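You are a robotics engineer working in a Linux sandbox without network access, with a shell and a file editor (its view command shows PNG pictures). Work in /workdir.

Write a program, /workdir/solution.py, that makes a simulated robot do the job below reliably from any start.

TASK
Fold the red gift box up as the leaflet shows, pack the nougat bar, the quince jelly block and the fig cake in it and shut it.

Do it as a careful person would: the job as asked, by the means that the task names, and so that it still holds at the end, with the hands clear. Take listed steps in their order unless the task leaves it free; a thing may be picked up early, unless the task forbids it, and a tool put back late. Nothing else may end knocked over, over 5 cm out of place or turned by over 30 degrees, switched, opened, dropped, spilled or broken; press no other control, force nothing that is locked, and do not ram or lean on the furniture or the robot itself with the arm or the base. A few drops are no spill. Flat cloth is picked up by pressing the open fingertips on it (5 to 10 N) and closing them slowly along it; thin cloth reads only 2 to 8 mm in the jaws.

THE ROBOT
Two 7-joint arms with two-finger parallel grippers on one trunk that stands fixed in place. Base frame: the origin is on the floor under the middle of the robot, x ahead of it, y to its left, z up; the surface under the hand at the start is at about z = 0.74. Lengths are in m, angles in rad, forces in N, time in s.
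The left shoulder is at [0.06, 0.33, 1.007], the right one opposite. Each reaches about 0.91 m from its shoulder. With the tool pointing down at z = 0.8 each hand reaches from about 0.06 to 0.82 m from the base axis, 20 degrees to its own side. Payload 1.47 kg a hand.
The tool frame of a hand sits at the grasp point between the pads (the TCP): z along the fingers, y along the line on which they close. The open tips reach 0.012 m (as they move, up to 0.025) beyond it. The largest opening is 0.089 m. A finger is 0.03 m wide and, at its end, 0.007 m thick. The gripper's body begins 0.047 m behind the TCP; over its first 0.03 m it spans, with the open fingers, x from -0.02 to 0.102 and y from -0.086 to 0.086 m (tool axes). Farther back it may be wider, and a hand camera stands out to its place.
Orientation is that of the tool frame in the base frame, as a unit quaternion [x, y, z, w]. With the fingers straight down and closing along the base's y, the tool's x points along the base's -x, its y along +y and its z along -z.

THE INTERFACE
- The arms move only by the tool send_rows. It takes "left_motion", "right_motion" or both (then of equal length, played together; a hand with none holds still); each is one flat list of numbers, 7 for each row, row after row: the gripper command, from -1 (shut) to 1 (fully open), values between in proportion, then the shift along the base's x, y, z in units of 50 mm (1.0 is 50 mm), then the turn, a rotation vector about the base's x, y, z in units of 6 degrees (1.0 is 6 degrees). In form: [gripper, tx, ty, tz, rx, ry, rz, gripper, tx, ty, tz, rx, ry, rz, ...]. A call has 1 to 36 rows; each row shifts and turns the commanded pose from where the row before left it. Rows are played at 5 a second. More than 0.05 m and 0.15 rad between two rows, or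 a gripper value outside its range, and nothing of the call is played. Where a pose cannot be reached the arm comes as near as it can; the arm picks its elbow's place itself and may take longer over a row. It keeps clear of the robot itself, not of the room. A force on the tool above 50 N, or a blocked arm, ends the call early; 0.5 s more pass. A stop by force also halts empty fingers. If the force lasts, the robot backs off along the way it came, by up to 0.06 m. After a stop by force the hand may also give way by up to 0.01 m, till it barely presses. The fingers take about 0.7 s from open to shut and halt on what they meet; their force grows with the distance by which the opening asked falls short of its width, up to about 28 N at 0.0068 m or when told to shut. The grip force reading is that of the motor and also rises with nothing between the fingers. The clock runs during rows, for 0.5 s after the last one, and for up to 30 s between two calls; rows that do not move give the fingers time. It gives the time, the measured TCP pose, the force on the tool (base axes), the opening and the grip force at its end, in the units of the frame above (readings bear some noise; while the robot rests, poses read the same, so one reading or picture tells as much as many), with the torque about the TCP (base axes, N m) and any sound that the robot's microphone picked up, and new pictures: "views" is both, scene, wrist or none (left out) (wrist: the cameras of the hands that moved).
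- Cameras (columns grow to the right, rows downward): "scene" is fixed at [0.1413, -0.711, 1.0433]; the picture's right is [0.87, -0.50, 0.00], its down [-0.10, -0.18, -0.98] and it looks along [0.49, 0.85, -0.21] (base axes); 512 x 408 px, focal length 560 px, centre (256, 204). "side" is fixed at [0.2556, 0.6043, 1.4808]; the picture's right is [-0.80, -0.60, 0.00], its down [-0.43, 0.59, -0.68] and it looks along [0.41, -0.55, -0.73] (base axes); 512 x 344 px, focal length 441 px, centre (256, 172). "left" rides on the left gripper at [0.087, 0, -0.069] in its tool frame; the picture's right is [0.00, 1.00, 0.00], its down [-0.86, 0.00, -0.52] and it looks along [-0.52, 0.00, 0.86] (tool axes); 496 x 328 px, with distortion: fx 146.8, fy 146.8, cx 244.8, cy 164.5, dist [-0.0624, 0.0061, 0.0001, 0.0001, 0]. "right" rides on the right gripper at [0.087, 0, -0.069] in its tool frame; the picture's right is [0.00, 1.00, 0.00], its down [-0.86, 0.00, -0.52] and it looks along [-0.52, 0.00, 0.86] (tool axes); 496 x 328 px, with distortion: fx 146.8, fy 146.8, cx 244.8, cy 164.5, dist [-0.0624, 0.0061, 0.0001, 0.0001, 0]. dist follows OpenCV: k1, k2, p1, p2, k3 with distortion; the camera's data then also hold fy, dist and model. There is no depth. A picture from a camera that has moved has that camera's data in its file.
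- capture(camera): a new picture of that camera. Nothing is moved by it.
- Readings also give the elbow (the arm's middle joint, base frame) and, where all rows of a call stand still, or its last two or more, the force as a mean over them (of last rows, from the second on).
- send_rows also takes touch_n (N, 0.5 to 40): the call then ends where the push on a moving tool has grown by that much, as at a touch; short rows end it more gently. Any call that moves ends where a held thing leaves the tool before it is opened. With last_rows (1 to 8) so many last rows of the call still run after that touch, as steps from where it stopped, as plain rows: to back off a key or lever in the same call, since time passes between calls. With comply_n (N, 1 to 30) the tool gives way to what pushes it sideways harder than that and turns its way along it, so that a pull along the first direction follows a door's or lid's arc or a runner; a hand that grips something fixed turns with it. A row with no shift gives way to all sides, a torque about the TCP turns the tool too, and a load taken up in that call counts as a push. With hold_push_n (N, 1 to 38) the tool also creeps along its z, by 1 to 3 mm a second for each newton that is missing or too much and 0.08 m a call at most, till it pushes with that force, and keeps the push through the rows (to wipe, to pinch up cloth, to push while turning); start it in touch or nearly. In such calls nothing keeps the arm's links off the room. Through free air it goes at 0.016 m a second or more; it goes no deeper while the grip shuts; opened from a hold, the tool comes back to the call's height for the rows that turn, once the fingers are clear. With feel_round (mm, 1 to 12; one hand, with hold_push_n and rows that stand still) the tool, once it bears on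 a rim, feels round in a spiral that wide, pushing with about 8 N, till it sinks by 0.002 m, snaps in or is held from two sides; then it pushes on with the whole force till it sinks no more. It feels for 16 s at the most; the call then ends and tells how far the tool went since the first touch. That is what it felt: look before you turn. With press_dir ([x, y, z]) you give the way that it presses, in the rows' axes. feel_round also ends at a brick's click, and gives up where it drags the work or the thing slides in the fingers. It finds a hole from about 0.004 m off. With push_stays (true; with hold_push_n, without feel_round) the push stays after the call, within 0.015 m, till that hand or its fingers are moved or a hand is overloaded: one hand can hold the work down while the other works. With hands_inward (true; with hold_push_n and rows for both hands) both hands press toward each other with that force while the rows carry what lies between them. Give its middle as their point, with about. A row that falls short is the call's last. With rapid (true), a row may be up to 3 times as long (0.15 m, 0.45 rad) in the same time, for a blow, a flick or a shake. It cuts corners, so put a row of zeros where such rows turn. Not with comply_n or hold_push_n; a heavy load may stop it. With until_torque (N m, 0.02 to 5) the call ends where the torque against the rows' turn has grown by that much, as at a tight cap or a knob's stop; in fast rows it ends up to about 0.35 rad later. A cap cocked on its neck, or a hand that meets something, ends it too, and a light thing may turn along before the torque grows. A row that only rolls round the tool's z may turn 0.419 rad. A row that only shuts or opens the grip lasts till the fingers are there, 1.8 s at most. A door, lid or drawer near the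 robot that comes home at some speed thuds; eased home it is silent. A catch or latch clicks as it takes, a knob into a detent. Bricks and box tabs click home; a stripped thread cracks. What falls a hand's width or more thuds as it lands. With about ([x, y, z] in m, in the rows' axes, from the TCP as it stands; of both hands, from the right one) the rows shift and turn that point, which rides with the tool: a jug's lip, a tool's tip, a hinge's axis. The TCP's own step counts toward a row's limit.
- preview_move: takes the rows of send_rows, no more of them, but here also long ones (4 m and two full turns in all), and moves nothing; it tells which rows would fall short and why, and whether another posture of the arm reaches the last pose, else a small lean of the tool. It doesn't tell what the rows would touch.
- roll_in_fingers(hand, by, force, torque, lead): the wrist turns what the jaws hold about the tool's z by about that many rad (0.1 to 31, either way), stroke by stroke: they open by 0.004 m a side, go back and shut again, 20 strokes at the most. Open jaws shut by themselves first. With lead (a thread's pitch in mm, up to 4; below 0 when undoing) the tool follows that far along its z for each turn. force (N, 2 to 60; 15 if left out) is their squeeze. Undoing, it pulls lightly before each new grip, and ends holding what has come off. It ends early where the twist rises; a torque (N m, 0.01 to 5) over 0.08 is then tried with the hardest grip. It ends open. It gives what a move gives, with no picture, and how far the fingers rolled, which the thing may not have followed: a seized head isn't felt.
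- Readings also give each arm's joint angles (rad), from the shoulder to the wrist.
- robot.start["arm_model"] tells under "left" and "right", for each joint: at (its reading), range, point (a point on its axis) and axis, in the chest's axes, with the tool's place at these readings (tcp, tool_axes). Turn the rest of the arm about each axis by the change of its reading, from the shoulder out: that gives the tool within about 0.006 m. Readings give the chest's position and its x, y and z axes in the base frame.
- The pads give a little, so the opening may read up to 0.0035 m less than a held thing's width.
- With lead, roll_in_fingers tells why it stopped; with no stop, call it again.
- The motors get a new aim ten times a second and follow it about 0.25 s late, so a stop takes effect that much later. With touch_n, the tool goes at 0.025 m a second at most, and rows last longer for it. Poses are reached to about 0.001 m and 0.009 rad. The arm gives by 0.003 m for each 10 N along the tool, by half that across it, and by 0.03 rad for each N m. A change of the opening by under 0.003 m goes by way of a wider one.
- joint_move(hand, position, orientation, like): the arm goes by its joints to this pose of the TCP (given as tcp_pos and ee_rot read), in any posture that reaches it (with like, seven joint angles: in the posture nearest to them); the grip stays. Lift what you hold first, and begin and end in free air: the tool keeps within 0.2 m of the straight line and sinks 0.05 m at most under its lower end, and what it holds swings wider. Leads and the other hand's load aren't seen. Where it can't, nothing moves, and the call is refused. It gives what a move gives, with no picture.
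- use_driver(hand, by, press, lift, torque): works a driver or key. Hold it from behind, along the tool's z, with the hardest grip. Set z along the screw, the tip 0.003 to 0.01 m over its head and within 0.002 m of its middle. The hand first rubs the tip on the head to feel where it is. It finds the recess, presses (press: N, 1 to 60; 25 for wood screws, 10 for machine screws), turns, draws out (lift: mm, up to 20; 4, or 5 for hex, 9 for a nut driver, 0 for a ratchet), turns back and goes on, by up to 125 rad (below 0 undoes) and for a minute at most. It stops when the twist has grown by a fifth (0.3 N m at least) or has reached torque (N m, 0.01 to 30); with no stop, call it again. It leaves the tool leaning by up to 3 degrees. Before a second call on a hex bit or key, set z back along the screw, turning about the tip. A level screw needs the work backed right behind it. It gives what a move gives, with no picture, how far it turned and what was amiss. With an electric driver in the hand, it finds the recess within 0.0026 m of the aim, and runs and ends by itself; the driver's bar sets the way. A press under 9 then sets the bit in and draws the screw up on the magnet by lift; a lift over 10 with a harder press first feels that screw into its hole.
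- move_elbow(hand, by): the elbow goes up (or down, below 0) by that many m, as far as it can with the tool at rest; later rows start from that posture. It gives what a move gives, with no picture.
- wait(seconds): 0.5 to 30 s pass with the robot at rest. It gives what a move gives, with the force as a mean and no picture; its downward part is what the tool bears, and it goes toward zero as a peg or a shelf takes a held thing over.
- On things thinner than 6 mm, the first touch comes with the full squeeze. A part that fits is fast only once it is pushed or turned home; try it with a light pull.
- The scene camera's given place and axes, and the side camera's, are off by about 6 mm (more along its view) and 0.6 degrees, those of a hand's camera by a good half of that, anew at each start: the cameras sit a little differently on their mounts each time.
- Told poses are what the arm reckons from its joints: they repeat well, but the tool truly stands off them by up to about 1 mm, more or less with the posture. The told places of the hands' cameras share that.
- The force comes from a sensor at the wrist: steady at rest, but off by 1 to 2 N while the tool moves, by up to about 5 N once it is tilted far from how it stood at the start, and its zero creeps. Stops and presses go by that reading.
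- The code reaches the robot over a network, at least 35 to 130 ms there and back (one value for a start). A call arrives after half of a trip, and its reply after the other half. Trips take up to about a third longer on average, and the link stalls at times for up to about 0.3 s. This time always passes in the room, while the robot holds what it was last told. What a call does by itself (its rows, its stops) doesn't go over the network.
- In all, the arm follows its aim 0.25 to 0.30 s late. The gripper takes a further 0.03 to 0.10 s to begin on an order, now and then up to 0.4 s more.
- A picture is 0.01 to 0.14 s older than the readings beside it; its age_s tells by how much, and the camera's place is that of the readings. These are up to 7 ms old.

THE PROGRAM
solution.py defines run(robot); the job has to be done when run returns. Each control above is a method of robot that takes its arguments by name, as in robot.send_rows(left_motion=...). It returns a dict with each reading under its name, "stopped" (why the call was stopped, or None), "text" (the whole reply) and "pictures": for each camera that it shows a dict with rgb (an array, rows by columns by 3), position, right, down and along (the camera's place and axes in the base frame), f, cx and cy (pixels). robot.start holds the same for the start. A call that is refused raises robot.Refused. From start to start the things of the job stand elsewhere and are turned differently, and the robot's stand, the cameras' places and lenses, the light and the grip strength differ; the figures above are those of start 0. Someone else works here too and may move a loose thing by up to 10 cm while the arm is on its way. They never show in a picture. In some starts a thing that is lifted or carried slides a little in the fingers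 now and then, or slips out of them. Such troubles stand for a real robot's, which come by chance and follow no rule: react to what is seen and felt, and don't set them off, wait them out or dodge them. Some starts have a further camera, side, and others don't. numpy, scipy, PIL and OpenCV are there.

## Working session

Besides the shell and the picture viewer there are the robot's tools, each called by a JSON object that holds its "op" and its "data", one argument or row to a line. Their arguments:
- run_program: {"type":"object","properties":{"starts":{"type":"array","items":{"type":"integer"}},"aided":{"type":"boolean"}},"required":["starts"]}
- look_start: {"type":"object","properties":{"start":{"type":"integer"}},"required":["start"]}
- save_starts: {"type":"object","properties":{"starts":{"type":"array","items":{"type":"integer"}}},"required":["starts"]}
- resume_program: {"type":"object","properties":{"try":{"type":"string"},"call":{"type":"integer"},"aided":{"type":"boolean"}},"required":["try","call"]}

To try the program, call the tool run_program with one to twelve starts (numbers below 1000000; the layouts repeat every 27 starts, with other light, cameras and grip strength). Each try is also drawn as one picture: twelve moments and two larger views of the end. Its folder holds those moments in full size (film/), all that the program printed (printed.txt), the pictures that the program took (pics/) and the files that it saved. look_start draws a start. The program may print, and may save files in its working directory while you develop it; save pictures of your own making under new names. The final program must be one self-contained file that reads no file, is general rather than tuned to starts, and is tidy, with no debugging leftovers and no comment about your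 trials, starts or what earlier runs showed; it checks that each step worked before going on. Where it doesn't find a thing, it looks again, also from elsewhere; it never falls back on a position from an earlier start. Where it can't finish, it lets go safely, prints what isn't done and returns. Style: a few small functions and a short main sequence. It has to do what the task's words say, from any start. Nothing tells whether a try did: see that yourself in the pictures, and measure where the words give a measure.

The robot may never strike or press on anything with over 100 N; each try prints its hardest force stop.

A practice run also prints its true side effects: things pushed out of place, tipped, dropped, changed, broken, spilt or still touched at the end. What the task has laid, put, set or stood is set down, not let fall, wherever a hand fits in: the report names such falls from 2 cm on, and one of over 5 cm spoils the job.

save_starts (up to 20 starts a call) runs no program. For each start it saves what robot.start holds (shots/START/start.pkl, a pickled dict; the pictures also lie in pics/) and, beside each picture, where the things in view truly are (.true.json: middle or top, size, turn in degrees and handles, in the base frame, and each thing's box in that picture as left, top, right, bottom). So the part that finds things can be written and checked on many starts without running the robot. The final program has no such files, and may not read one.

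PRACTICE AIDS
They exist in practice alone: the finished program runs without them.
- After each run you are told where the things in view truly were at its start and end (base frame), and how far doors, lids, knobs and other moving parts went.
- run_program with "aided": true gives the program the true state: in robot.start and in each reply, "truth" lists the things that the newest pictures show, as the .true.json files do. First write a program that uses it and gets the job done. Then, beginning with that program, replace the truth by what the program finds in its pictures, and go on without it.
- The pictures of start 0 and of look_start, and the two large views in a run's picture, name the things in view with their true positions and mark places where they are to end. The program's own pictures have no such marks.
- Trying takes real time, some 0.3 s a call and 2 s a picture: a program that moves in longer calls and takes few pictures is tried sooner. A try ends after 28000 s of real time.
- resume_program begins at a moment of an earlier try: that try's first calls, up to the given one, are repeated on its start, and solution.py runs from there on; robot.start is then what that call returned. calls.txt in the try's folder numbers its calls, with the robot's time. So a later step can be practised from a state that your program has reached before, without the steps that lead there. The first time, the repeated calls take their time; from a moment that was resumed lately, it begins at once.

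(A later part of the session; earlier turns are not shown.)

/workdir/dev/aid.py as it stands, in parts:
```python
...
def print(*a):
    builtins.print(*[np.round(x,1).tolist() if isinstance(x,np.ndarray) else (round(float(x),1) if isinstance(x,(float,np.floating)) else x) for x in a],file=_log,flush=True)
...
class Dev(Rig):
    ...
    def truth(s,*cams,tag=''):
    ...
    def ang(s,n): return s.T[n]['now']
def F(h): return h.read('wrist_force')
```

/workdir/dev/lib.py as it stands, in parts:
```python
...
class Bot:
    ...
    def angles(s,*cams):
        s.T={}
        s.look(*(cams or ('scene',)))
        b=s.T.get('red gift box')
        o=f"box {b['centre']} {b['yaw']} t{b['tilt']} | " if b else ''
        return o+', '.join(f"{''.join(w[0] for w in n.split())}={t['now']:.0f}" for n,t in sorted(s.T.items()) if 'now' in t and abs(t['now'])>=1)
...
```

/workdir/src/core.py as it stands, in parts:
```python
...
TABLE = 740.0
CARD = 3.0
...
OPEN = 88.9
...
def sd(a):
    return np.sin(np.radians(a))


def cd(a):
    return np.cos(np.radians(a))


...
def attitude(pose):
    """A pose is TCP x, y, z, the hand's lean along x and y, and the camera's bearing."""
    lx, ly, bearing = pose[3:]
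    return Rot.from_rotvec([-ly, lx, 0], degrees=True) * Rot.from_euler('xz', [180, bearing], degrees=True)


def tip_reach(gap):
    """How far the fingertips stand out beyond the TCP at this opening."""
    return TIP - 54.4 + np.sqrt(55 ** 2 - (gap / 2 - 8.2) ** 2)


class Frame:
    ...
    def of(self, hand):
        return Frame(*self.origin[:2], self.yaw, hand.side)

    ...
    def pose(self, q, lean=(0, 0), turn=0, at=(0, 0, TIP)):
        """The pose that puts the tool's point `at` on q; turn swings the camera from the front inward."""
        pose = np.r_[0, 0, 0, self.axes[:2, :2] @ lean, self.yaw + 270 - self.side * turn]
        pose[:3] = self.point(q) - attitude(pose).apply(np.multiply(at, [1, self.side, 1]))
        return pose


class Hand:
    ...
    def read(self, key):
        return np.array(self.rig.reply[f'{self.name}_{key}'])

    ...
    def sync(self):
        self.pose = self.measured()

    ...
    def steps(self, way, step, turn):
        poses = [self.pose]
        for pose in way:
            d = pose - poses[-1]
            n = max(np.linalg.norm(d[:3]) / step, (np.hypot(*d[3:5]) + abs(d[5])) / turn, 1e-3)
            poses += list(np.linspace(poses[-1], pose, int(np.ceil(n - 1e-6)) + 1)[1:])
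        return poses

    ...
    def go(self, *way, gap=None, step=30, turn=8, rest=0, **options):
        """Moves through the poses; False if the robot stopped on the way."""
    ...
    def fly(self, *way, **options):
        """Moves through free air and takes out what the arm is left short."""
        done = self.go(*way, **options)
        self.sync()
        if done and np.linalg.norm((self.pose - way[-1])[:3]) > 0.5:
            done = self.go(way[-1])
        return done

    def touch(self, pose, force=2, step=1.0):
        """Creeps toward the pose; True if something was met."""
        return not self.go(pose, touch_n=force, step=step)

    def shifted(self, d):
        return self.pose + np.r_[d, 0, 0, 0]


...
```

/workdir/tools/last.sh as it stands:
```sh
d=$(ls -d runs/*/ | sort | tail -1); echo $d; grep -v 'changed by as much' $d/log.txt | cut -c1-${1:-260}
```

```bash
cd /workdir; sh tools/last.sh
```

```text
runs/015_start9/
[2]  box [0.486, 0.082, 0.741] -84.0 t0 | 
hold [29.4, 31.7, 3.9] [-8.1, -8.4, 28.8]
[9]  box [0.487, 0.083, 0.741] -84.0 t0 | 
[35.0, -115.1, 5.2] [0.9, 0.2, -0.3, 2.5, 0.1, 0.4, 2.2]
table [34.3, -115.0, 1.0]
edge [35.8, -109.8, 1.5] [0.1, 0.5, -0.2]
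[36.9, -106.1, 0.9] [2.3, -9.6, 3.8]
12 [38.4, -102.6, 10.1] [3.0, -9.5, -0.6]
[18]  box [0.492, 0.085, 0.741] -85.0 t0 | front=8
30 [38.5, -95.0, 28.9] [4.5, -12.7, 2.1]
[20]  box [0.493, 0.085, 0.741] -85.0 t0 | front=26
50 [37.7, -79.3, 48.6] [5.1, -9.8, 6.0]
[22]  box [0.493, 0.085, 0.741] -85.0 t0 | front=49
[25]  box [0.493, 0.085, 0.741] -85.0 t0 | front=20
[30] top 60 F=[ 0.3 -5.3  1.9] M=0.227 box [0.493, 0.085, 0.741] -85.0 t0 | front=57
[33] rest box [0.493, 0.085, 0.741] -85.0 t0 | front=27
[36] top 90 F=[-0.2 -3.5  0.1] M=0.215 box [0.494, 0.085, 0.741] -85.0 t0 | front=87
[39] rest box [0.494, 0.085, 0.741] -85.0 t0 | front=44
[42] top 110 F=[ 0.1 -3.6 -0.6] M=0.152 box [0.494, 0.085, 0.741] -85.0 t0 | front=108
[0.4, -2.9, -0.5]
[45] rest box [0.494, 0.086, 0.741] -85.0 t0 | front=63
[48] top 130 F=[ 0.2 -2.   1.9] M=0.134 box [0.494, 0.086, 0.741] -85.0 t0 | front=127
[51] rest box [0.494, 0.086, 0.741] -85.0 t0 | front=69
[54] top 150 F=[ 1.6 -7.9  9.7] M=0.594 box [0.494, 0.086, 0.741] -85.0 t0 | front=143 lfe=-18 rfe=-18
[57] rest box [0.494, 0.086, 0.741] -85.0 t0 | front=78 lfe=-5 rfe=-5
[60] top 165 F=[  4.  -12.2  18.4] M=1.003 box [0.494, 0.086, 0.741] -86.0 t0 | front=155 lfe=-57 rfe=-57
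[63] rest box [0.494, 0.086, 0.741] -86.0 t0 | front=85 lfe=-30 rfe=-30
[64] later box [0.494, 0.086, 0.741] -86.0 t0 | front=85 lfe=-30 rfe=-30
```

```bash
cd /workdir
sed -n 44,48p runs/015_start9/calls.txt; cat > solution.py <<'E'
import sys; sys.path.insert(0,'/workdir/dev')
from aid import *
def run(robot):
    r=Dev(robot); w=r.left; h=w.other
    box=r.truth('left'); f=box.of(w)
    g=OPEN; at=(0,g/2,tip_reach(g)); lean=(0,-3); X=35; L=62.2
    P=lambda y,z,x=X: f.pose((x,y,z),lean,270,at)
    def A(a):
        if a<=90: return P(-46.5-L*cd(a)-1.5*sd(a),max(3,1.5+L*sd(a)-16))
        return P(-46.5-48*cd(a)-1.5*sd(a),1.5+48*sd(a)-1.5*cd(a))
    rest=r.ang('front'); top=129
    for n in(0,0,1,2,4,8):
        w.go(*[A(k) for k in np.linspace(rest,top,12)],step=10,rest=3); Fo=w.read('mean force')@f.axes; r.truth('left',tag=f'top F={Fo.round(1)}')
        for i in range(n): print('  ',np.array(robot.wait(seconds=30)['left_mean force'])@f.axes)
        w.go(*[A(k) for k in np.linspace(top,max(10,rest-8),12)],step=10,rest=2); r.truth('left',tag=f'rest after {30*n}s'); rest=r.ang('front')
    for i in range(4): robot.wait(seconds=30); r.truth('left',tag='later')
E
```

```text
44 76.7 s wait
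45 80.0 s send_rows
46 80.1 s capture
47 80.1 s capture
48 84.1 s send_rows
```

{"op": "resume_program", "data": {
  "try": "015_start9",
  "call": 47,
  "aided": true
}}

```text
start 9: the program ran to its end; ended at 704 s after 48 calls; force stops 0; side effects: gift box is still touched; picture: runs/016_start9/film.png
truly, at the start (base frame, m): red gift box middle [0.486, 0.082, 0.741], turned -84.0 degrees; nougat bar middle [0.393, -0.123, 0.748], turned 56.0 degrees; red gift box inside top [0.49, 0.082, 0.743], turned -84.0 degrees; quince jelly block middle [0.729, -0.168, 0.748], turned -45.0 degrees; fig cake middle [0.667, 0.328, 0.748], turned -143.0 degrees; cross head middle [0.525, 0.445, 0.753], turned 135.0 degrees; red gift box left inner wall middle [0.466, 0.265, 0.741], turned to -0.0 degrees (shut 90.0, open 0.0); red gift box left wall top middle [0.469, 0.231, 0.741], turned to -0.0 degrees (shut 90.0, open 0.0); red gift box left back ear middle [0.551, 0.19, 0.741], turned to 0.0 degrees (shut 90.0, open 0.0); red gift box left outer wall middle [0.473, 0.196, 0.741], turned to -0.0 degrees (shut 90.0, open 0.0); red gift box left lid wing middle [0.628, 0.193, 0.741], turned to 0.0 degrees (shut 90.0, open 0.0); cross head middle [0.605, 0.51, 0.753], turned 110.0 degrees; bell cover middle [0.695, 0.44, 0.752], turned 90.0 degrees; finial nut middle [0.5, 0.53, 0.756], turned 90.0 degrees; red gift box right front ear middle [0.421, -0.026, 0.741], turned to -0.0 degrees (shut 90.0, open 0.0); red gift box left front ear middle [0.399, 0.173, 0.741], turned to -0.0 degrees (shut 90.0, open 0.0)
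truly, at the end (base frame, m): red gift box middle [0.494, 0.087, 0.741], turned -86.0 degrees; nougat bar middle [0.393, -0.123, 0.748], turned 56.0 degrees; red gift box inside top [0.498, 0.087, 0.743], turned -86.0 degrees; quince jelly block middle [0.729, -0.168, 0.748], turned -45.0 degrees; fig cake middle [0.667, 0.328, 0.748], turned -143.0 degrees; red gift box front wall middle [0.44, 0.083, 0.772], turned to 75.6 degrees (shut 90.0, open 0.0); red gift box back wall middle [0.572, 0.092, 0.742], turned to 0.1 degrees (shut 90.0, open 0.0); red gift box left front ear middle [0.433, 0.183, 0.77], turned to 0.0 degrees (shut 90.0, open 0.0); red gift box right back ear middle [0.577, -0.008, 0.742], turned to 0.2 degrees (shut 90.0, open 0.0); red gift box right outer wall middle [0.502, -0.028, 0.742], turned to 0.2 degrees (shut 90.0, open 0.0); red gift box right front ear middle [0.447, -0.017, 0.77], turned to 0.0 degrees (shut 90.0, open 0.0); red gift box left outer wall middle [0.486, 0.201, 0.742], turned to 0.1 degrees (shut 90.0, open 0.0); red gift box right wall top middle [0.505, -0.063, 0.742], turned to -0.1 degrees (shut 90.0, open 0.0); red gift box left wall top middle [0.483, 0.236, 0.742], turned to -0.1 degrees (shut 90.0, open 0.0); red gift box lid middle [0.648, 0.098, 0.742], turned to -0.1 degrees (shut 90.0, open 0.0); red gift box left back ear middle [0.563, 0.192, 0.742], turned to 0.0 degrees (shut 90.0, open 0.0)
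truly, parts that move: red gift box left inner wall turns from 90 (shut) to 0 (open) degrees: -0 at the start, -0 to -0 on the way, -0 at the end; red gift box left wall top turns from 90 (shut) to 0 (open) degrees: -0 at the start, -0.1 to -0 on the way, -0.1 at the end; red gift box left back ear turns from 90 (shut) to 0 (open) degrees: 0 at the start, 0 to 0 on the way, 0 at the end; red gift box left outer wall turns from 90 (shut) to 0 (open) degrees: -0 at the start, -0 to 0.4 on the way, 0.1 at the end; red gift box left lid wing turns from 90 (shut) to 0 (open) degrees: 0 at the start, 0 to 0 on the way, 0 at the end; red gift box right front ear turns from 90 (shut) to 0 (open) degrees: -0 at the start, -0 to -0 on the way, 0 at the end; red gift box left front ear turns from 90 (shut) to 0 (open) degrees: -0 at the start, -0 to -0 on the way, 0 at the end; red gift box front wall turns from 90 (shut) to 0 (open) degrees: 0 at the start, 0 to 127.8 on the way, 75.6 at the end
```

```bash
cd /workdir; sh tools/last.sh
```

```text
runs/016_start9/
[1]  box [0.494, 0.086, 0.741] -85.0 t0 | front=63
[3] top F=[-0.4 -2.7  1.1] box [0.494, 0.086, 0.741] -85.0 t0 | front=127
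[5] rest after 0s box [0.494, 0.086, 0.741] -85.0 t0 | front=69
[7] top F=[ 0.6 -2.7  1.1] box [0.494, 0.086, 0.741] -85.0 t0 | front=128
[9] rest after 0s box [0.494, 0.086, 0.741] -85.0 t0 | front=72
[11] top F=[ 0.6 -2.5  0.8] box [0.494, 0.086, 0.741] -85.0 t0 | front=128
   [0.8, -1.9, 1.0]
[13] rest after 30s box [0.494, 0.086, 0.741] -85.0 t0 | front=76
[15] top F=[ 0.4 -2.4  0.9] box [0.494, 0.086, 0.741] -85.0 t0 | front=128
   [0.8, -1.8, 1.0]
   [0.7, -1.7, 1.0]
[17] rest after 60s box [0.494, 0.086, 0.741] -86.0 t0 | front=76
[19] top F=[-1.3 -2.3  1.1] box [0.494, 0.086, 0.741] -86.0 t0 | front=128
   [-0.9, -1.4, 1.5]
   [-0.2, -1.3, 1.4]
   [-0.1, -1.3, 1.4]
   [0.0, -1.2, 1.5]
[21] rest after 120s box [0.494, 0.086, 0.741] -86.0 t0 | front=76
[23] top F=[-0.3 -1.6  1.2] box [0.494, 0.086, 0.741] -86.0 t0 | front=127
   [-0.4, -1.1, 1.7]
   [-0.2, -1.2, 1.7]
   [-0.1, -1.2, 1.7]
   [0.1, -1.1, 1.8]
   [0.1, -1.2, 1.6]
   [0.0, -1.2, 1.6]
   [-0.0, -1.0, 1.5]
   [0.0, -1.0, 1.6]
[25] rest after 240s box [0.494, 0.087, 0.741] -86.0 t0 | front=76
[26] later box [0.494, 0.087, 0.741] -86.0 t0 | front=76
[27] later box [0.494, 0.087, 0.741] -86.0 t0 | front=76
[28] later box [0.494, 0.087, 0.741] -86.0 t0 | front=76
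[29] later box [0.494, 0.087, 0.741] -86.0 t0 | front=76
```

```bash
cd /workdir
cat > src/steps.py <<'E'
from core import *

PAD = 15.0
FINGER = 5.0
HALF_X, HALF_Y = 83.25, 46.5
WALL = 62.5
OUT, BACK, FRONT = np.array([1, 0]), np.array([0, 1]), np.array([0, -1])


class Edge:
    """The upright plane across a crease: r runs outward along `out` from the box's middle, z up."""

    def __init__(self, hand, box, out, along=0.0):
        self.hand, self.frame, self.out = hand, box.of(hand), out
        self.base = np.abs(out[::-1]) * along
        self.turn = 0 if out[0] else 270
        self.sign = 1 if out[1] < 0 else -1

    def at(self, gap, finger=1, back=0.0):
        return 0, self.sign * finger * (gap / 2 + back), tip_reach(gap)

    def pose(self, r, z, lean=3, gap=OPEN, finger=1, back=0.0):
        """Puts the tip's edge of the outer (1) or inner (-1) finger on r, z."""
        return self.frame.pose([*(self.base + self.out * r), z], self.out * lean, self.turn, self.at(gap, finger, back))

    def where(self, gap=OPEN, finger=1):
        q = self.hand.where(self.frame, self.at(gap, finger))
        return np.array([q[:2] @ self.out, q[2]])

    def vector(self, r, z):
        return self.frame.axes @ [*(self.out * r), z]


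def rise(hand, height):
    hand.sync()
    hand.go(hand.shifted([0, 0, max(TABLE + height - hand.pose[2], 1)]), step=20)
    hand.sync()


def hold(hand, box, spot, lean, turn=0, force=30):
    """Pins the card to the table with the shut fingertips."""
    frame = box.of(hand)
    down = attitude(frame.pose([0, 0, 0], lean, turn)).as_matrix()[2]
    low = CARD + PAD * abs(down[0]) + FINGER * abs(down[1])
    hand.fly(frame.pose([*spot, 130], lean, turn), frame.pose([*spot, low + 5], lean, turn), gap=0)
    if not hand.touch(frame.pose([*spot, low - 5], lean, turn), 3, 1.5):
        return False
    press = dict(hold_push_n=force, push_stays=True, press_dir=[0, 0, -1])
    hand.go(rest=4, **press)
    for _ in range(2):
        side = hand.read('wrist_force') * [1, 1, 0]
        if np.linalg.norm(side) > 3:
            hand.go(hand.shifted(side / 2.2), step=1.5, rest=1, **press)
    return hand.read('wrist_force')[2] > force / 2


def pry(edge, end, length, top, force=10):
    """Lifts a flat flap by friction on its rim, far enough that it stays off the table."""
    hand = edge.hand
    hand.fly(edge.pose(end + 7, 150), edge.pose(end + 7, 5), gap=OPEN)
    hand.touch(edge.pose(end + 7, -2))
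    z = edge.where()[1] + 0.3
    hand.go(edge.pose(end + 5, z))
    if not hand.touch(edge.pose(end - 7, z), 1.5):
        return False

    def push(angle):
        return dict(hold_push_n=force, push_stays=True, press_dir=list(edge.vector(-cd(angle), -sd(angle))))

    hand.go(rest=4, **push(4))
    for a, b in (0, 12), (12, 30), (30, top):
        arc = [edge.vector(length * (cd(k) - cd(a)), length * (sd(k) - sd(a))) for k in np.linspace(a, b, 6)[1:]]
        hand.go(*map(hand.shifted, arc), **push((a + b) / 2))
    r, z = edge.where()
    hand.go(edge.pose(r + 14, z - 6), edge.pose(end + 8, z - 16), step=5)
    hand.sync()
    return True


def swing(edge, hinge, tip, angles, **options):
    """Swings a raised rim about the crease with the pad; tip is the rim's place at rest, from the crease."""
    radius, first = np.hypot(*tip), np.degrees(np.arctan2(tip[1], tip[0]))

    def pose(a):
        r = radius - np.interp(a, [first, first + 15, first + 40], [0, 4, 11])
        under = np.interp(a, [first, 50, 90], [tip[1] - 3, 7, 17])
        return edge.pose(hinge + r * cd(a), r * sd(a) - under)

    return edge.hand.go(*map(pose, angles), step=15, **options)


def front_pose(edge, a):
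    if a <= 90:
        return edge.pose(HALF_Y + WALL * cd(a) + 1.5 * sd(a), max(3, WALL * sd(a) - 14.5))
    return edge.pose(HALF_Y + 48 * cd(a) + 1.5 * sd(a), 1.5 + 48 * sd(a) - 1.5 * cd(a))


def tuck_in(hand, box, hinge, face, radius, height, angles, lean=60, last=12, dwell=12):
    """Folds a side flap of a standing panel inward with one finger, then pinches it flat against the panel."""
    frame, gap = box.of(hand), radius + 18
    x, y = hinge

    def pose(a, gap, extra=0.0):
        u, n = np.array([cd(a), -face * sd(a)]), np.array([sd(a), face * cd(a)])
        q = np.array([x, y]) + radius * u + (1.5 + extra) * n
        back = FINGER * np.interp(a, [70, 100], [1, 0])
        return frame.pose([*q, height], (lean, 0), 90, (PAD, -face * (gap / 2 + back), tip_reach(gap)))

    start = pose(angles[0], gap, 14)
    away = np.r_[frame.axes @ [70, 0, 30], 0, 0, 0]
    hand.fly(start + away + [0, 0, 80, 0, 0, 0], start + away, start, gap=gap)
    hand.go(*[pose(a, gap) for a in np.linspace(*angles, 14)], step=8)
    reach = radius * cd(180 - angles[1])
    for g in np.linspace(gap, last, 4)[1:]:
        hand.go(frame.pose([x - reach - 3, y + face * 1.5, height], (lean, 0), 90, (PAD, face * g / 2, tip_reach(g))), gap=g)
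    yield
    hand.rig.robot.wait(seconds=dwell)
    hand.go(frame.pose([x - reach, y + face * 5, height], (lean, 0), 90, (PAD, face * gap / 2, tip_reach(gap))), gap=gap, rest=2)
    hand.go(pose(90, gap, 2), pose(90, gap, 25), step=6)
    hand.go(hand.pose + away)
E
cat > solution.py <<'E'
import sys; sys.path.insert(0,'/workdir/dev')
from aid import *
from steps import *
def run(robot):
    r=Dev(robot); box=r.truth('left','right')
    w=r.left; h=w.other
    for a in r.hands: a.go(np.r_[450,-a.side*220,1000,0,0,180])
    print(hold(h,box,(10,28),(38,0)),F(h)); box=r.truth('left')
    e=Edge(w,box,BACK,20); print(pry(e,255,56,52),F(h)); box=r.truth('left','scene'); rise(w,120)
    e=Edge(w,box,FRONT,32); print(pry(e,108.7,62,50,11),F(h)); box=r.truth('left','scene')
    e=Edge(w,box,FRONT,35); a=r.ang('front')
    w.fly(e.pose(112,3))
    w.go(*[front_pose(e,k) for k in np.linspace(a,135,14)],step=10)
    w.go(front_pose(e,150),step=2,touch_n=9); print(e.where(),F(w)); r.truth('left')
    robot.wait(seconds=20)
    w.go(*[front_pose(e,k) for k in np.linspace(135,70,8)],step=10); w.go(w.shifted(e.vector(10,0))); rise(w,200); box=r.truth('left','scene')
    rise(h,130); print(hold(h,box,(122,0),(47,0)),F(h)); box=r.truth('left','scene')
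    e=Edge(w,box,BACK,10); a=r.ang('tuck'); tip=np.array([152.5+56*cd(a)+1.5*sd(a),1.5+56*sd(a)-1.5*cd(a)])
    w.fly(e.pose(262,200),e.pose(262,3))
    a0=np.degrees(np.arctan2(tip[1],tip[0]))
    for a in(35,70,110,130,145):
        swing(e,46.5,tip,np.linspace(a0,a,7)); a0=a; print(F(w)@e.frame.axes); r.truth('scene','side')
    robot.wait(seconds=20); r.truth('scene','side')
    swing(e,46.5,tip,np.linspace(a0,65,9)); rise(w,280); r.truth('scene','side','left')
E
```

```text
(no output)
```

{"op": "run_program", "data": {
  "starts": [9],
  "aided": true
}}

```text
start 9: the program ran to its end; ended at 144 s after 80 calls; force stops 0; side effects: gift box right side is still touched; picture: runs/017_start9/film.png
truly, at the start (base frame, m): red gift box middle [0.486, 0.082, 0.741], turned -84.0 degrees; nougat bar middle [0.393, -0.123, 0.748], turned 56.0 degrees; red gift box inside top [0.49, 0.082, 0.743], turned -84.0 degrees; quince jelly block middle [0.729, -0.168, 0.748], turned -45.0 degrees; fig cake middle [0.667, 0.328, 0.748], turned -143.0 degrees; cross head middle [0.525, 0.445, 0.753], turned 135.0 degrees; red gift box left inner wall middle [0.466, 0.265, 0.741], turned to -0.0 degrees (shut 90.0, open 0.0); red gift box left wall top middle [0.469, 0.231, 0.741], turned to -0.0 degrees (shut 90.0, open 0.0); red gift box left back ear middle [0.551, 0.19, 0.741], turned to 0.0 degrees (shut 90.0, open 0.0); red gift box left outer wall middle [0.473, 0.196, 0.741], turned to -0.0 degrees (shut 90.0, open 0.0); red gift box left lid wing middle [0.628, 0.193, 0.741], turned to 0.0 degrees (shut 90.0, open 0.0); cross head middle [0.605, 0.51, 0.753], turned 110.0 degrees; bell cover middle [0.695, 0.44, 0.752], turned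 90.0 degrees; finial nut middle [0.5, 0.53, 0.756], turned 90.0 degrees; red gift box right front ear middle [0.421, -0.026, 0.741], turned to -0.0 degrees (shut 90.0, open 0.0); red gift box left front ear middle [0.399, 0.173, 0.741], turned to -0.0 degrees (shut 90.0, open 0.0)
truly, at the end (base frame, m): red gift box middle [0.486, 0.08, 0.741], turned -84.0 degrees; nougat bar middle [0.393, -0.123, 0.748], turned 56.0 degrees; red gift box inside top [0.49, 0.08, 0.743], turned -84.0 degrees; quince jelly block middle [0.729, -0.168, 0.748], turned -45.0 degrees; fig cake middle [0.667, 0.328, 0.748], turned -143.0 degrees; red gift box right wall top middle [0.502, -0.069, 0.741], turned to 1.4 degrees (shut 90.0, open 0.0); red gift box right outer wall middle [0.498, -0.034, 0.741], turned to -0.1 degrees (shut 90.0, open 0.0); red gift box right inner wall middle [0.505, -0.103, 0.742], turned to -0.0 degrees (shut 90.0, open 0.0); red gift box right back ear middle [0.548, -0.014, 0.771], turned to -0.8 degrees (shut 90.0, open 0.0); red gift box right front ear middle [0.445, -0.025, 0.771], turned to -1.1 degrees (shut 90.0, open 0.0); red gift box tuck flap middle [0.541, 0.086, 0.92], turned to 17.3 degrees (shut 90.0, open 0.0); red gift box right lid wing middle [0.556, -0.008, 0.848], turned to -0.0 degrees (shut 90.0, open 0.0); red gift box back wall middle [0.538, 0.085, 0.773], turned to 79.2 degrees (shut 90.0, open 0.0); red gift box front wall middle [0.434, 0.074, 0.772], turned to 79.9 degrees (shut 90.0, open 0.0); red gift box lid middle [0.546, 0.086, 0.848], turned to 8.2 degrees (shut 90.0, open 0.0); red gift box left lid wing middle [0.536, 0.18, 0.848], turned to -0.0 degrees (shut 90.0, open 0.0)
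truly, parts that move: red gift box left inner wall turns from 90 (shut) to 0 (open) degrees: -0 at the start, -0 to -0 on the way, -0 at the end; red gift box left wall top turns from 90 (shut) to 0 (open) degrees: -0 at the start, -0 to -0 on the way, -0 at the end; red gift box left back ear turns from 90 (shut) to 0 (open) degrees: 0 at the start, 0 to 0.1 on the way, 0.1 at the end; red gift box left outer wall turns from 90 (shut) to 0 (open) degrees: -0 at the start, -0 to 0.2 on the way, 0 at the end; red gift box left lid wing turns from 90 (shut) to 0 (open) degrees: 0 at the start, 0 to 0 on the way, -0 at the end; red gift box right front ear turns from 90 (shut) to 0 (open) degrees: -0 at the start, -1.2 to -0 on the way, -1.1 at the end; red gift box left front ear turns from 90 (shut) to 0 (open) degrees: -0 at the start, -1.2 to -0 on the way, -1.1 at the end; red gift box front wall turns from 90 (shut) to 0 (open) degrees: 0 at the start, 0 to 134.8 on the way, 79.9 at the end
```

```bash
cd /workdir; sh tools/last.sh
```

```text
runs/017_start9/
[2]  box [0.486, 0.082, 0.741] -84.0 t0 | 
True [-1.8, 0.2, 28.3]
[10]  box [0.487, 0.083, 0.741] -84.0 t0 | 
True [-3.6, -0.9, 30.3]
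[23]  box [0.486, 0.082, 0.741] -83.0 t0 | tuck=15
True [0.3, 1.2, 28.4]
[36]  box [0.489, 0.083, 0.741] -84.0 t0 | front=21 tuck=15?
[13.2, 36.7] [-3.8, 0.6, 3.0]
[41]  box [0.489, 0.083, 0.741] -84.0 t0 | front=135 lfe=-1 rfe=-1 tuck=15?
[46]  box [0.489, 0.083, 0.741] -84.0 t0 | front=80 lfe=-1 rfe=-1 tuck=15?
True [1.3, 1.3, 28.2]
[54]  box [0.486, 0.08, 0.741] -84.0 t0 | front=80 lfe=-1 rfe=-1 rtop=1 tuck=15?
[-0.1, 1.8, -0.1]
[59]  box [0.486, 0.08, 0.742] -84.0 t0 | back=16 front=80 lfe=-1? lid=15 rfe=-1 rtop=1 tuck=32
[-0.6, 1.2, 0.4]
[62]  box [0.486, 0.08, 0.741] -84.0 t0 | back=49 front=80 lfe=-1? lid=21 rfe=-1 rtop=1 tuck=29
[-0.5, 0.3, 0.3]
[65]  box [0.486, 0.08, 0.741] -84.0 t0 | back=98 front=80 lfe=-1? lid=17 rfe=-1 rtop=1 tuck=22
[-0.5, 0.2, 0.3]
[68]  box [0.486, 0.08, 0.741] -84.0 t0 | back=120 front=80 lfe=-1? lid=16 rfe=-1 rtop=1 tuck=21
[-0.6, 0.0, 0.5]
[71]  box [0.486, 0.08, 0.741] -84.0 t0 | back=135 front=80 lfe=-1? lid=17 rfe=-1 rtop=1 tuck=21
[73]  box [0.486, 0.08, 0.741] -84.0 t0 | back=135 front=80 lfe=-1? lid=17 rfe=-1 rtop=1 tuck=21
[78]  box [0.486, 0.08, 0.741] -84.0 t0 | back=79 front=80 lfe=-1? lid=8 rfe=-1 rtop=1 tuck=17
```

```bash
cd /workdir; cat > solution.py <<'E'
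import sys; sys.path.insert(0,'/workdir/dev')
from aid import *
from steps import *
def run(robot):
    r=Dev(robot); w=r.left; h=w.other
    w.pose[5]=450; w.sync()
    box=r.truth('scene','side')
    rise(h,220); print(hold(h,box,(15,-8),(20,-3)),F(h)); box=r.truth('scene','side')
    for face in(-1,1):
        for _ in tuck_in(w,box,(80,face*47.5),face,27,35,(0,130)): print(F(w),w.read('finger_gap')*1000,w.read('joint angles')); r.truth('left','scene','side')
        box=r.truth('left','scene','side')
E
```

```text
(no output)
```

{"op": "resume_program", "data": {
  "try": "017_start9",
  "call": 80,
  "aided": true
}}

```text
start 9: the program ran to its end; ended at 215 s after 41 calls; force stops 0; side effects: gift box is still touched; picture: runs/018_start9/film.png
truly, at the start (base frame, m): red gift box middle [0.486, 0.082, 0.741], turned -84.0 degrees; nougat bar middle [0.393, -0.123, 0.748], turned 56.0 degrees; red gift box inside top [0.49, 0.082, 0.743], turned -84.0 degrees; quince jelly block middle [0.729, -0.168, 0.748], turned -45.0 degrees; fig cake middle [0.667, 0.328, 0.748], turned -143.0 degrees; cross head middle [0.525, 0.445, 0.753], turned 135.0 degrees; red gift box left inner wall middle [0.466, 0.265, 0.741], turned to -0.0 degrees (shut 90.0, open 0.0); red gift box left wall top middle [0.469, 0.231, 0.741], turned to -0.0 degrees (shut 90.0, open 0.0); red gift box left back ear middle [0.551, 0.19, 0.741], turned to 0.0 degrees (shut 90.0, open 0.0); red gift box left outer wall middle [0.473, 0.196, 0.741], turned to -0.0 degrees (shut 90.0, open 0.0); red gift box left lid wing middle [0.628, 0.193, 0.741], turned to 0.0 degrees (shut 90.0, open 0.0); cross head middle [0.605, 0.51, 0.753], turned 110.0 degrees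; bell cover middle [0.695, 0.44, 0.752], turned 90.0 degrees; finial nut middle [0.5, 0.53, 0.756], turned 90.0 degrees; red gift box right front ear middle [0.421, -0.026, 0.741], turned to -0.0 degrees (shut 90.0, open 0.0); red gift box left front ear middle [0.399, 0.173, 0.741], turned to -0.0 degrees (shut 90.0, open 0.0)
truly, at the end (base frame, m): red gift box middle [0.489, 0.079, 0.741], turned -86.0 degrees; nougat bar middle [0.393, -0.123, 0.748], turned 56.0 degrees; red gift box inside top [0.493, 0.08, 0.743], turned -86.0 degrees; quince jelly block middle [0.729, -0.168, 0.748], turned -45.0 degrees; fig cake middle [0.667, 0.328, 0.748], turned -143.0 degrees; red gift box front wall middle [0.432, 0.075, 0.771], turned to 71.0 degrees (shut 90.0, open 0.0); red gift box back wall middle [0.541, 0.083, 0.773], turned to 79.0 degrees (shut 90.0, open 0.0); red gift box left inner wall middle [0.476, 0.263, 0.742], turned to -0.0 degrees (shut 90.0, open 0.0); red gift box left wall top middle [0.479, 0.229, 0.742], turned to -0.0 degrees (shut 90.0, open 0.0); red gift box right front ear middle [0.439, -0.024, 0.77], turned to -1.0 degrees (shut 90.0, open 0.0); red gift box right outer wall middle [0.497, -0.035, 0.742], turned to 0.1 degrees (shut 90.0, open 0.0); red gift box right back ear middle [0.548, -0.017, 0.771], turned to -0.8 degrees (shut 90.0, open 0.0); red gift box left outer wall middle [0.481, 0.194, 0.742], turned to 0.2 degrees (shut 90.0, open 0.0); red gift box left front ear middle [0.446, 0.159, 0.776], turned to 82.8 degrees (shut 90.0, open 0.0); red gift box lid middle [0.551, 0.084, 0.848], turned to 5.5 degrees (shut 90.0, open 0.0); red gift box left back ear middle [0.518, 0.172, 0.774], turned to 57.5 degrees (shut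 90.0, open 0.0)
truly, parts that move: red gift box left inner wall turns from 90 (shut) to 0 (open) degrees: -0 at the start, -0 to -0 on the way, -0 at the end; red gift box left wall top turns from 90 (shut) to 0 (open) degrees: -0 at the start, -0 to -0 on the way, -0 at the end; red gift box left back ear turns from 90 (shut) to 0 (open) degrees: 0 at the start, -4.8 to 121.2 on the way, 57.5 at the end; red gift box left outer wall turns from 90 (shut) to 0 (open) degrees: -0 at the start, -0 to 0.2 on the way, 0.2 at the end; red gift box left lid wing turns from 90 (shut) to 0 (open) degrees: 0 at the start, 0 to 0 on the way, -0 at the end; red gift box right front ear turns from 90 (shut) to 0 (open) degrees: -0 at the start, -1.2 to -0 on the way, -1 at the end; red gift box left front ear turns from 90 (shut) to 0 (open) degrees: -0 at the start, -1.2 to 161.7 on the way, 82.8 at the end; red gift box front wall turns from 90 (shut) to 0 (open) degrees: 0 at the start, 0 to 134.8 on the way, 71 at the end
```

```bash
cd /workdir; sh tools/last.sh
```

```text
runs/018_start9/
[2]  box [0.486, 0.08, 0.741] -84.0 t0 | back=79 front=80 lid=8 rfe=-1 rtop=1 tuck=17
True [-1.6, -1.9, 28.4]
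[9]  box [0.486, 0.08, 0.741] -84.0 t0 | back=78 front=80 lfe=-1 lid=8 rfe=-1 rtop=1 tuck=17
[-0.4, 1.3, -0.6] 12.0 [1.7, -1.3, -2.0, 2.6, -0.4, 0.3, -1.5]
[18]  box [0.486, 0.08, 0.741] -84.0 t0 | back=78 front=86 lfe=161 lid=8 rfe=-1 rtop=1? tuck=17?
[24]  box [0.487, 0.08, 0.741] -84.0 t0 | back=78 front=74 lfe=97 lid=8 rfe=-1 rtop=1? tuck=17?
[-5.3, -4.1, 0.0] 39.3 [1.9, -1.4, -2.0, 2.3, -0.4, 0.4, -1.5]
[33]  box [0.489, 0.078, 0.741] -86.0 t0 | back=88 front=74 lbe=120 lfe=97 lid=5 rfe=-1 rtop=1? tuck=17?
[39]  box [0.489, 0.079, 0.741] -86.0 t0 | back=79 front=71 lbe=58 lfe=83 lid=6 rfe=-1 rtop=1? tuck=17?
```

```bash
cd /workdir; ls runs/018_start9/pics | tr '\n' ' '; python3 - <<'E'
import cv2,glob,numpy as np
fs=sorted(glob.glob('runs/018_start9/pics/*.png'))
L=[f for f in fs if 'left' in f]; S=[f for f in fs if 'side' in f]; C=[f for f in fs if 'scene' in f]
def z(f,x,y,w,h,k): return cv2.resize(cv2.imread(f)[y:y+h,x:x+w],None,fx=k,fy=k,interpolation=cv2.INTER_CUBIC)
a=np.hstack([z(L[-4],120,60,250,200,2),z(L[-2],120,60,250,200,2)])
b=np.hstack([z(S[-4],170,110,250,200,2),z(S[-2],170,110,250,200,2)])
cv2.imwrite('view/a.png',np.vstack([a,b]))
E
```

```text
098_left.json 098_left.png 099_scene.json 099_scene.png 100_side.json 100_side.png 107_scene.json 107_scene.png 108_side.json 108_side.png 116_left.json 116_left.png 117_scene.json 117_scene.png 118_side.json 118_side.png 124_left.json 124_left.png 125_scene.json 125_scene.png 126_side.json 126_side.png 134_left.json 134_left.png 135_scene.json 135_scene.png 136_side.json 136_side.png 142_left.json 142_left.png 143_scene.json 143_scene.png 144_side.json 144_side.png 
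```

View /workdir/view/a.png

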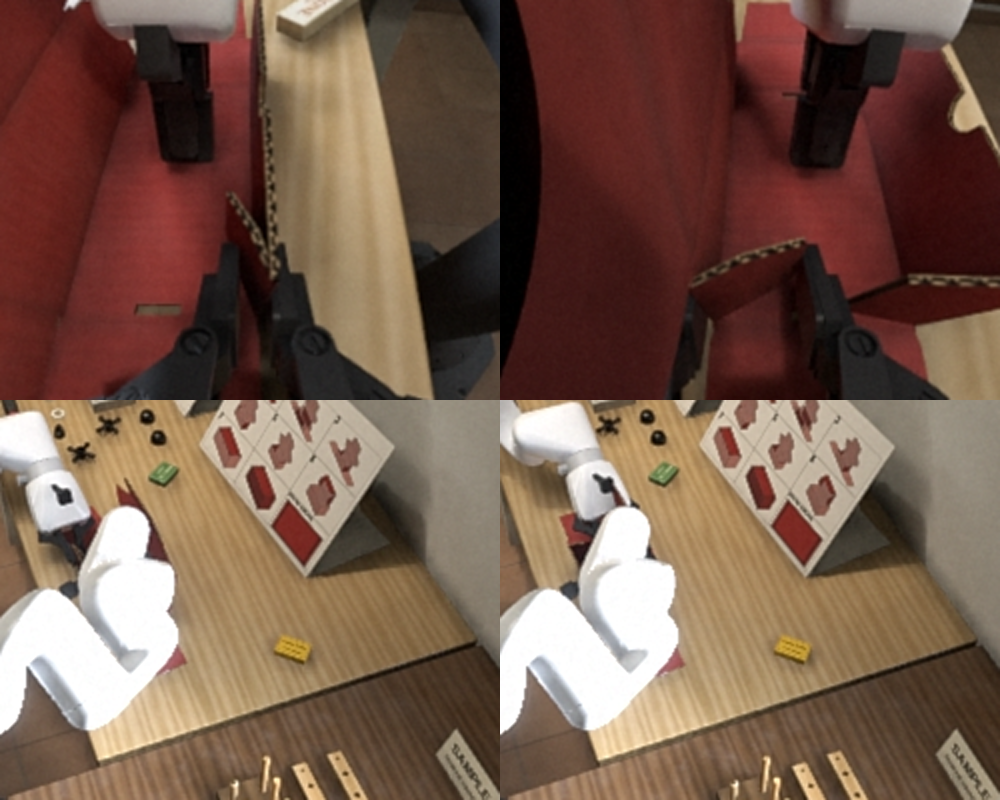

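```bash
cd /workdir; python3 - <<'E'
s=open('src/steps.py').read()
i=s.index('def tuck_in')
s=s[:i]+'''def tuck_in(hand, box, hinge, face, slack, height, lean=60, last=12, dwell=12):
    """Folds a side flap of a standing panel inward with one finger, then pinches it flat against the panel."""
    frame, (x, y), wide, radius = box.of(hand), hinge, 31, 24
    outside = y + face * (slack + 3)

    def sweep(a, extra=0.0):
        u, n = np.array([cd(a), -face * sd(a)]), np.array([sd(a), face * cd(a)])
        q = np.array([x, y]) + radius * u + (1.5 + extra) * n
        back = FINGER * np.interp(a, [60, 90], [1, 0])
        return frame.pose([*q, height], (lean, 0), 90, (PAD, -face * (wide / 2 + back), tip_reach(wide)))

    def straddle(depth, gap):
        return frame.pose([x - depth, outside, height], (lean, 0), 90, (PAD, face * gap / 2, tip_reach(gap)))

    start = sweep(0, slack + 10)
    away = np.r_[frame.axes @ [70, 0, 30], 0, 0, 0]
    hand.fly(start + away + [0, 0, 80, 0, 0, 0], start + away, start, gap=wide)
    hand.go(*map(sweep, range(0, 71, 10)), straddle(-4, wide), straddle(16, wide), step=6)
    stages = [(16, wide), (21, 25), (24, 18), (25, last)]
    for depth, gap in stages[1:]:
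        hand.go(straddle(depth, gap), gap=gap, step=2)
    yield
    hand.rig.robot.wait(seconds=dwell)
    for depth, gap in stages[-2::-1]:
        hand.go(straddle(depth, gap), gap=gap, step=2)
    hand.go(straddle(-25, wide), step=6)
    hand.go(hand.pose + away)
'''
open('src/steps.py','w').write(s)
E
cat > solution.py <<'E'
import sys; sys.path.insert(0,'/workdir/dev')
from aid import *
from steps import *
def run(robot):
    r=Dev(robot); w=r.left; h=w.other
    w.pose[5]=450; w.sync()
    box=r.truth('scene','side')
    rise(h,220); print(hold(h,box,(-5,-8),(22,-7)),F(h)); box=r.truth('scene','side')
    for face in(1,-1):
        for _ in tuck_in(w,box,(80,face*46.5),face,6,40): print(F(w),w.read('finger_gap')*1000,w.read('joint angles')); r.truth('left','scene','side')
        box=r.truth('left','scene','side')
E
```

```text
(no output)
```

{"op": "resume_program", "data": {
  "try": "017_start9",
  "call": 80,
  "aided": true
}}

```text
start 9: the program ran to its end; ended at 223 s after 46 calls; force stops 1, the hardest at 50 N; side effects: gift box is still touched; picture: runs/019_start9/film.png
truly, at the start (base frame, m): red gift box middle [0.486, 0.082, 0.741], turned -84.0 degrees; nougat bar middle [0.393, -0.123, 0.748], turned 56.0 degrees; red gift box inside top [0.49, 0.082, 0.743], turned -84.0 degrees; quince jelly block middle [0.729, -0.168, 0.748], turned -45.0 degrees; fig cake middle [0.667, 0.328, 0.748], turned -143.0 degrees; cross head middle [0.525, 0.445, 0.753], turned 135.0 degrees; red gift box left inner wall middle [0.466, 0.265, 0.741], turned to -0.0 degrees (shut 90.0, open 0.0); red gift box left wall top middle [0.469, 0.231, 0.741], turned to -0.0 degrees (shut 90.0, open 0.0); red gift box left back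 ear middle [0.551, 0.19, 0.741], turned to 0.0 degrees (shut 90.0, open 0.0); red gift box left outer wall middle [0.473, 0.196, 0.741], turned to -0.0 degrees (shut 90.0, open 0.0); red gift box left lid wing middle [0.628, 0.193, 0.741], turned to 0.0 degrees (shut 90.0, open 0.0); cross head middle [0.605, 0.51, 0.753], turned 110.0 degrees; bell cover middle [0.695, 0.44, 0.752], turned 90.0 degrees; finial nut middle [0.5, 0.53, 0.756], turned 90.0 degrees; red gift box right front ear middle [0.421, -0.026, 0.741], turned to -0.0 degrees (shut 90.0, open 0.0); red gift box left front ear middle [0.399, 0.173, 0.741], turned to -0.0 degrees (shut 90.0, open 0.0)
truly, at the end (base frame, m): red gift box middle [0.495, 0.044, 0.741], turned -110.0 degrees; nougat bar middle [0.373, -0.125, 0.748], turned 72.0 degrees; red gift box inside top [0.498, 0.043, 0.743], turned -110.0 degrees; quince jelly block middle [0.729, -0.168, 0.748], turned -45.0 degrees; fig cake middle [0.667, 0.328, 0.748], turned -143.0 degrees; red gift box front wall middle [0.446, 0.061, 0.772], turned to 80.1 degrees (shut 90.0, open 0.0); red gift box back wall middle [0.546, 0.026, 0.772], turned to 75.5 degrees (shut 90.0, open 0.0); red gift box left front ear middle [0.482, 0.154, 0.771], turned to 8.9 degrees (shut 90.0, open 0.0); red gift box left back ear middle [0.566, 0.12, 0.774], turned to 39.6 degrees (shut 90.0, open 0.0); red gift box left outer wall middle [0.533, 0.152, 0.742], turned to 0.0 degrees (shut 90.0, open 0.0); red gift box lid middle [0.56, 0.021, 0.847], turned to 5.7 degrees (shut 90.0, open 0.0); red gift box right front ear middle [0.412, -0.033, 0.771], turned to -1.0 degrees (shut 90.0, open 0.0); red gift box left inner wall middle [0.556, 0.217,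 0.742], turned to -0.0 degrees (shut 90.0, open 0.0); red gift box left wall top middle [0.545, 0.185, 0.742], turned to -0.0 degrees (shut 90.0, open 0.0); red gift box left lid wing middle [0.591, 0.11, 0.846], turned to -0.0 degrees (shut 90.0, open 0.0); red gift box right outer wall middle [0.456, -0.064, 0.742], turned to 0.1 degrees (shut 90.0, open 0.0)
truly, parts that move: red gift box left inner wall turns from 90 (shut) to 0 (open) degrees: -0 at the start, -0 to -0 on the way, -0 at the end; red gift box left wall top turns from 90 (shut) to 0 (open) degrees: -0 at the start, -0 to -0 on the way, -0 at the end; red gift box left back ear turns from 90 (shut) to 0 (open) degrees: 0 at the start, -4.8 to 67.9 on the way, 39.6 at the end; red gift box left outer wall turns from 90 (shut) to 0 (open) degrees: -0 at the start, -0 to 0.1 on the way, 0 at the end; red gift box left lid wing turns from 90 (shut) to 0 (open) degrees: 0 at the start, 0 to 0 on the way, -0 at the end; red gift box right front ear turns from 90 (shut) to 0 (open) degrees: -0 at the start, -1.1 to -0 on the way, -1 at the end; red gift box left front ear turns from 90 (shut) to 0 (open) degrees: -0 at the start, -1.1 to 9.8 on the way, 8.9 at the end; red gift box right wall top turns from 90 (shut) to 0 (open) degrees: 1.4 at the start, 1.3 to 1.4 on the way, 1.3 at the end
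```

```bash
cd /workdir; sh tools/last.sh
```

```text
runs/019_start9/
[2]  box [0.486, 0.08, 0.741] -84.0 t0 | back=79 front=80 lid=8 rfe=-1 rtop=1 tuck=17
True [-0.8, -0.9, 28.2]
[10]  box [0.485, 0.08, 0.741] -84.0 t0 | back=78 front=80 lfe=-1 lid=8 rfe=-1 rtop=1? tuck=17
  STOP 13 stopped in row 15 (right hand): the force on the tool passed its limit at 50 N (the readings are from after the stop); the commanded pose is
[2.0, 3.5, -0.4] 11.7 [0.4, 0.6, -0.5, 2.2, 1.5, 1.3, -2.6]
[19]  box [0.483, 0.058, 0.741] -94.0 t0 | back=88 front=80 lbe=26 lfe=-1 lid=3 rfe=-1 rtop=1? tuck=17?
[27]  box [0.483, 0.058, 0.741] -94.0 t0 | back=79 front=80 lbe=40 lfe=-1 lid=6 rfe=-1 rtop=1? tuck=17?
[-0.1, -0.1, -0.5] 12.3 [0.5, 0.5, -0.5, 2.3, 1.4, 1.3, -2.8]
[36]  box [0.494, 0.044, 0.741] -109.0 t0 | back=76 front=93 lbe=40 lfe=9 lid=6 rfe=-1 rtop=1? tuck=17?
[44]  box [0.495, 0.044, 0.741] -110.0 t0 | back=76 front=80 lbe=40 lfe=9 lid=6 rfe=-1 rtop=1? tuck=17?
```

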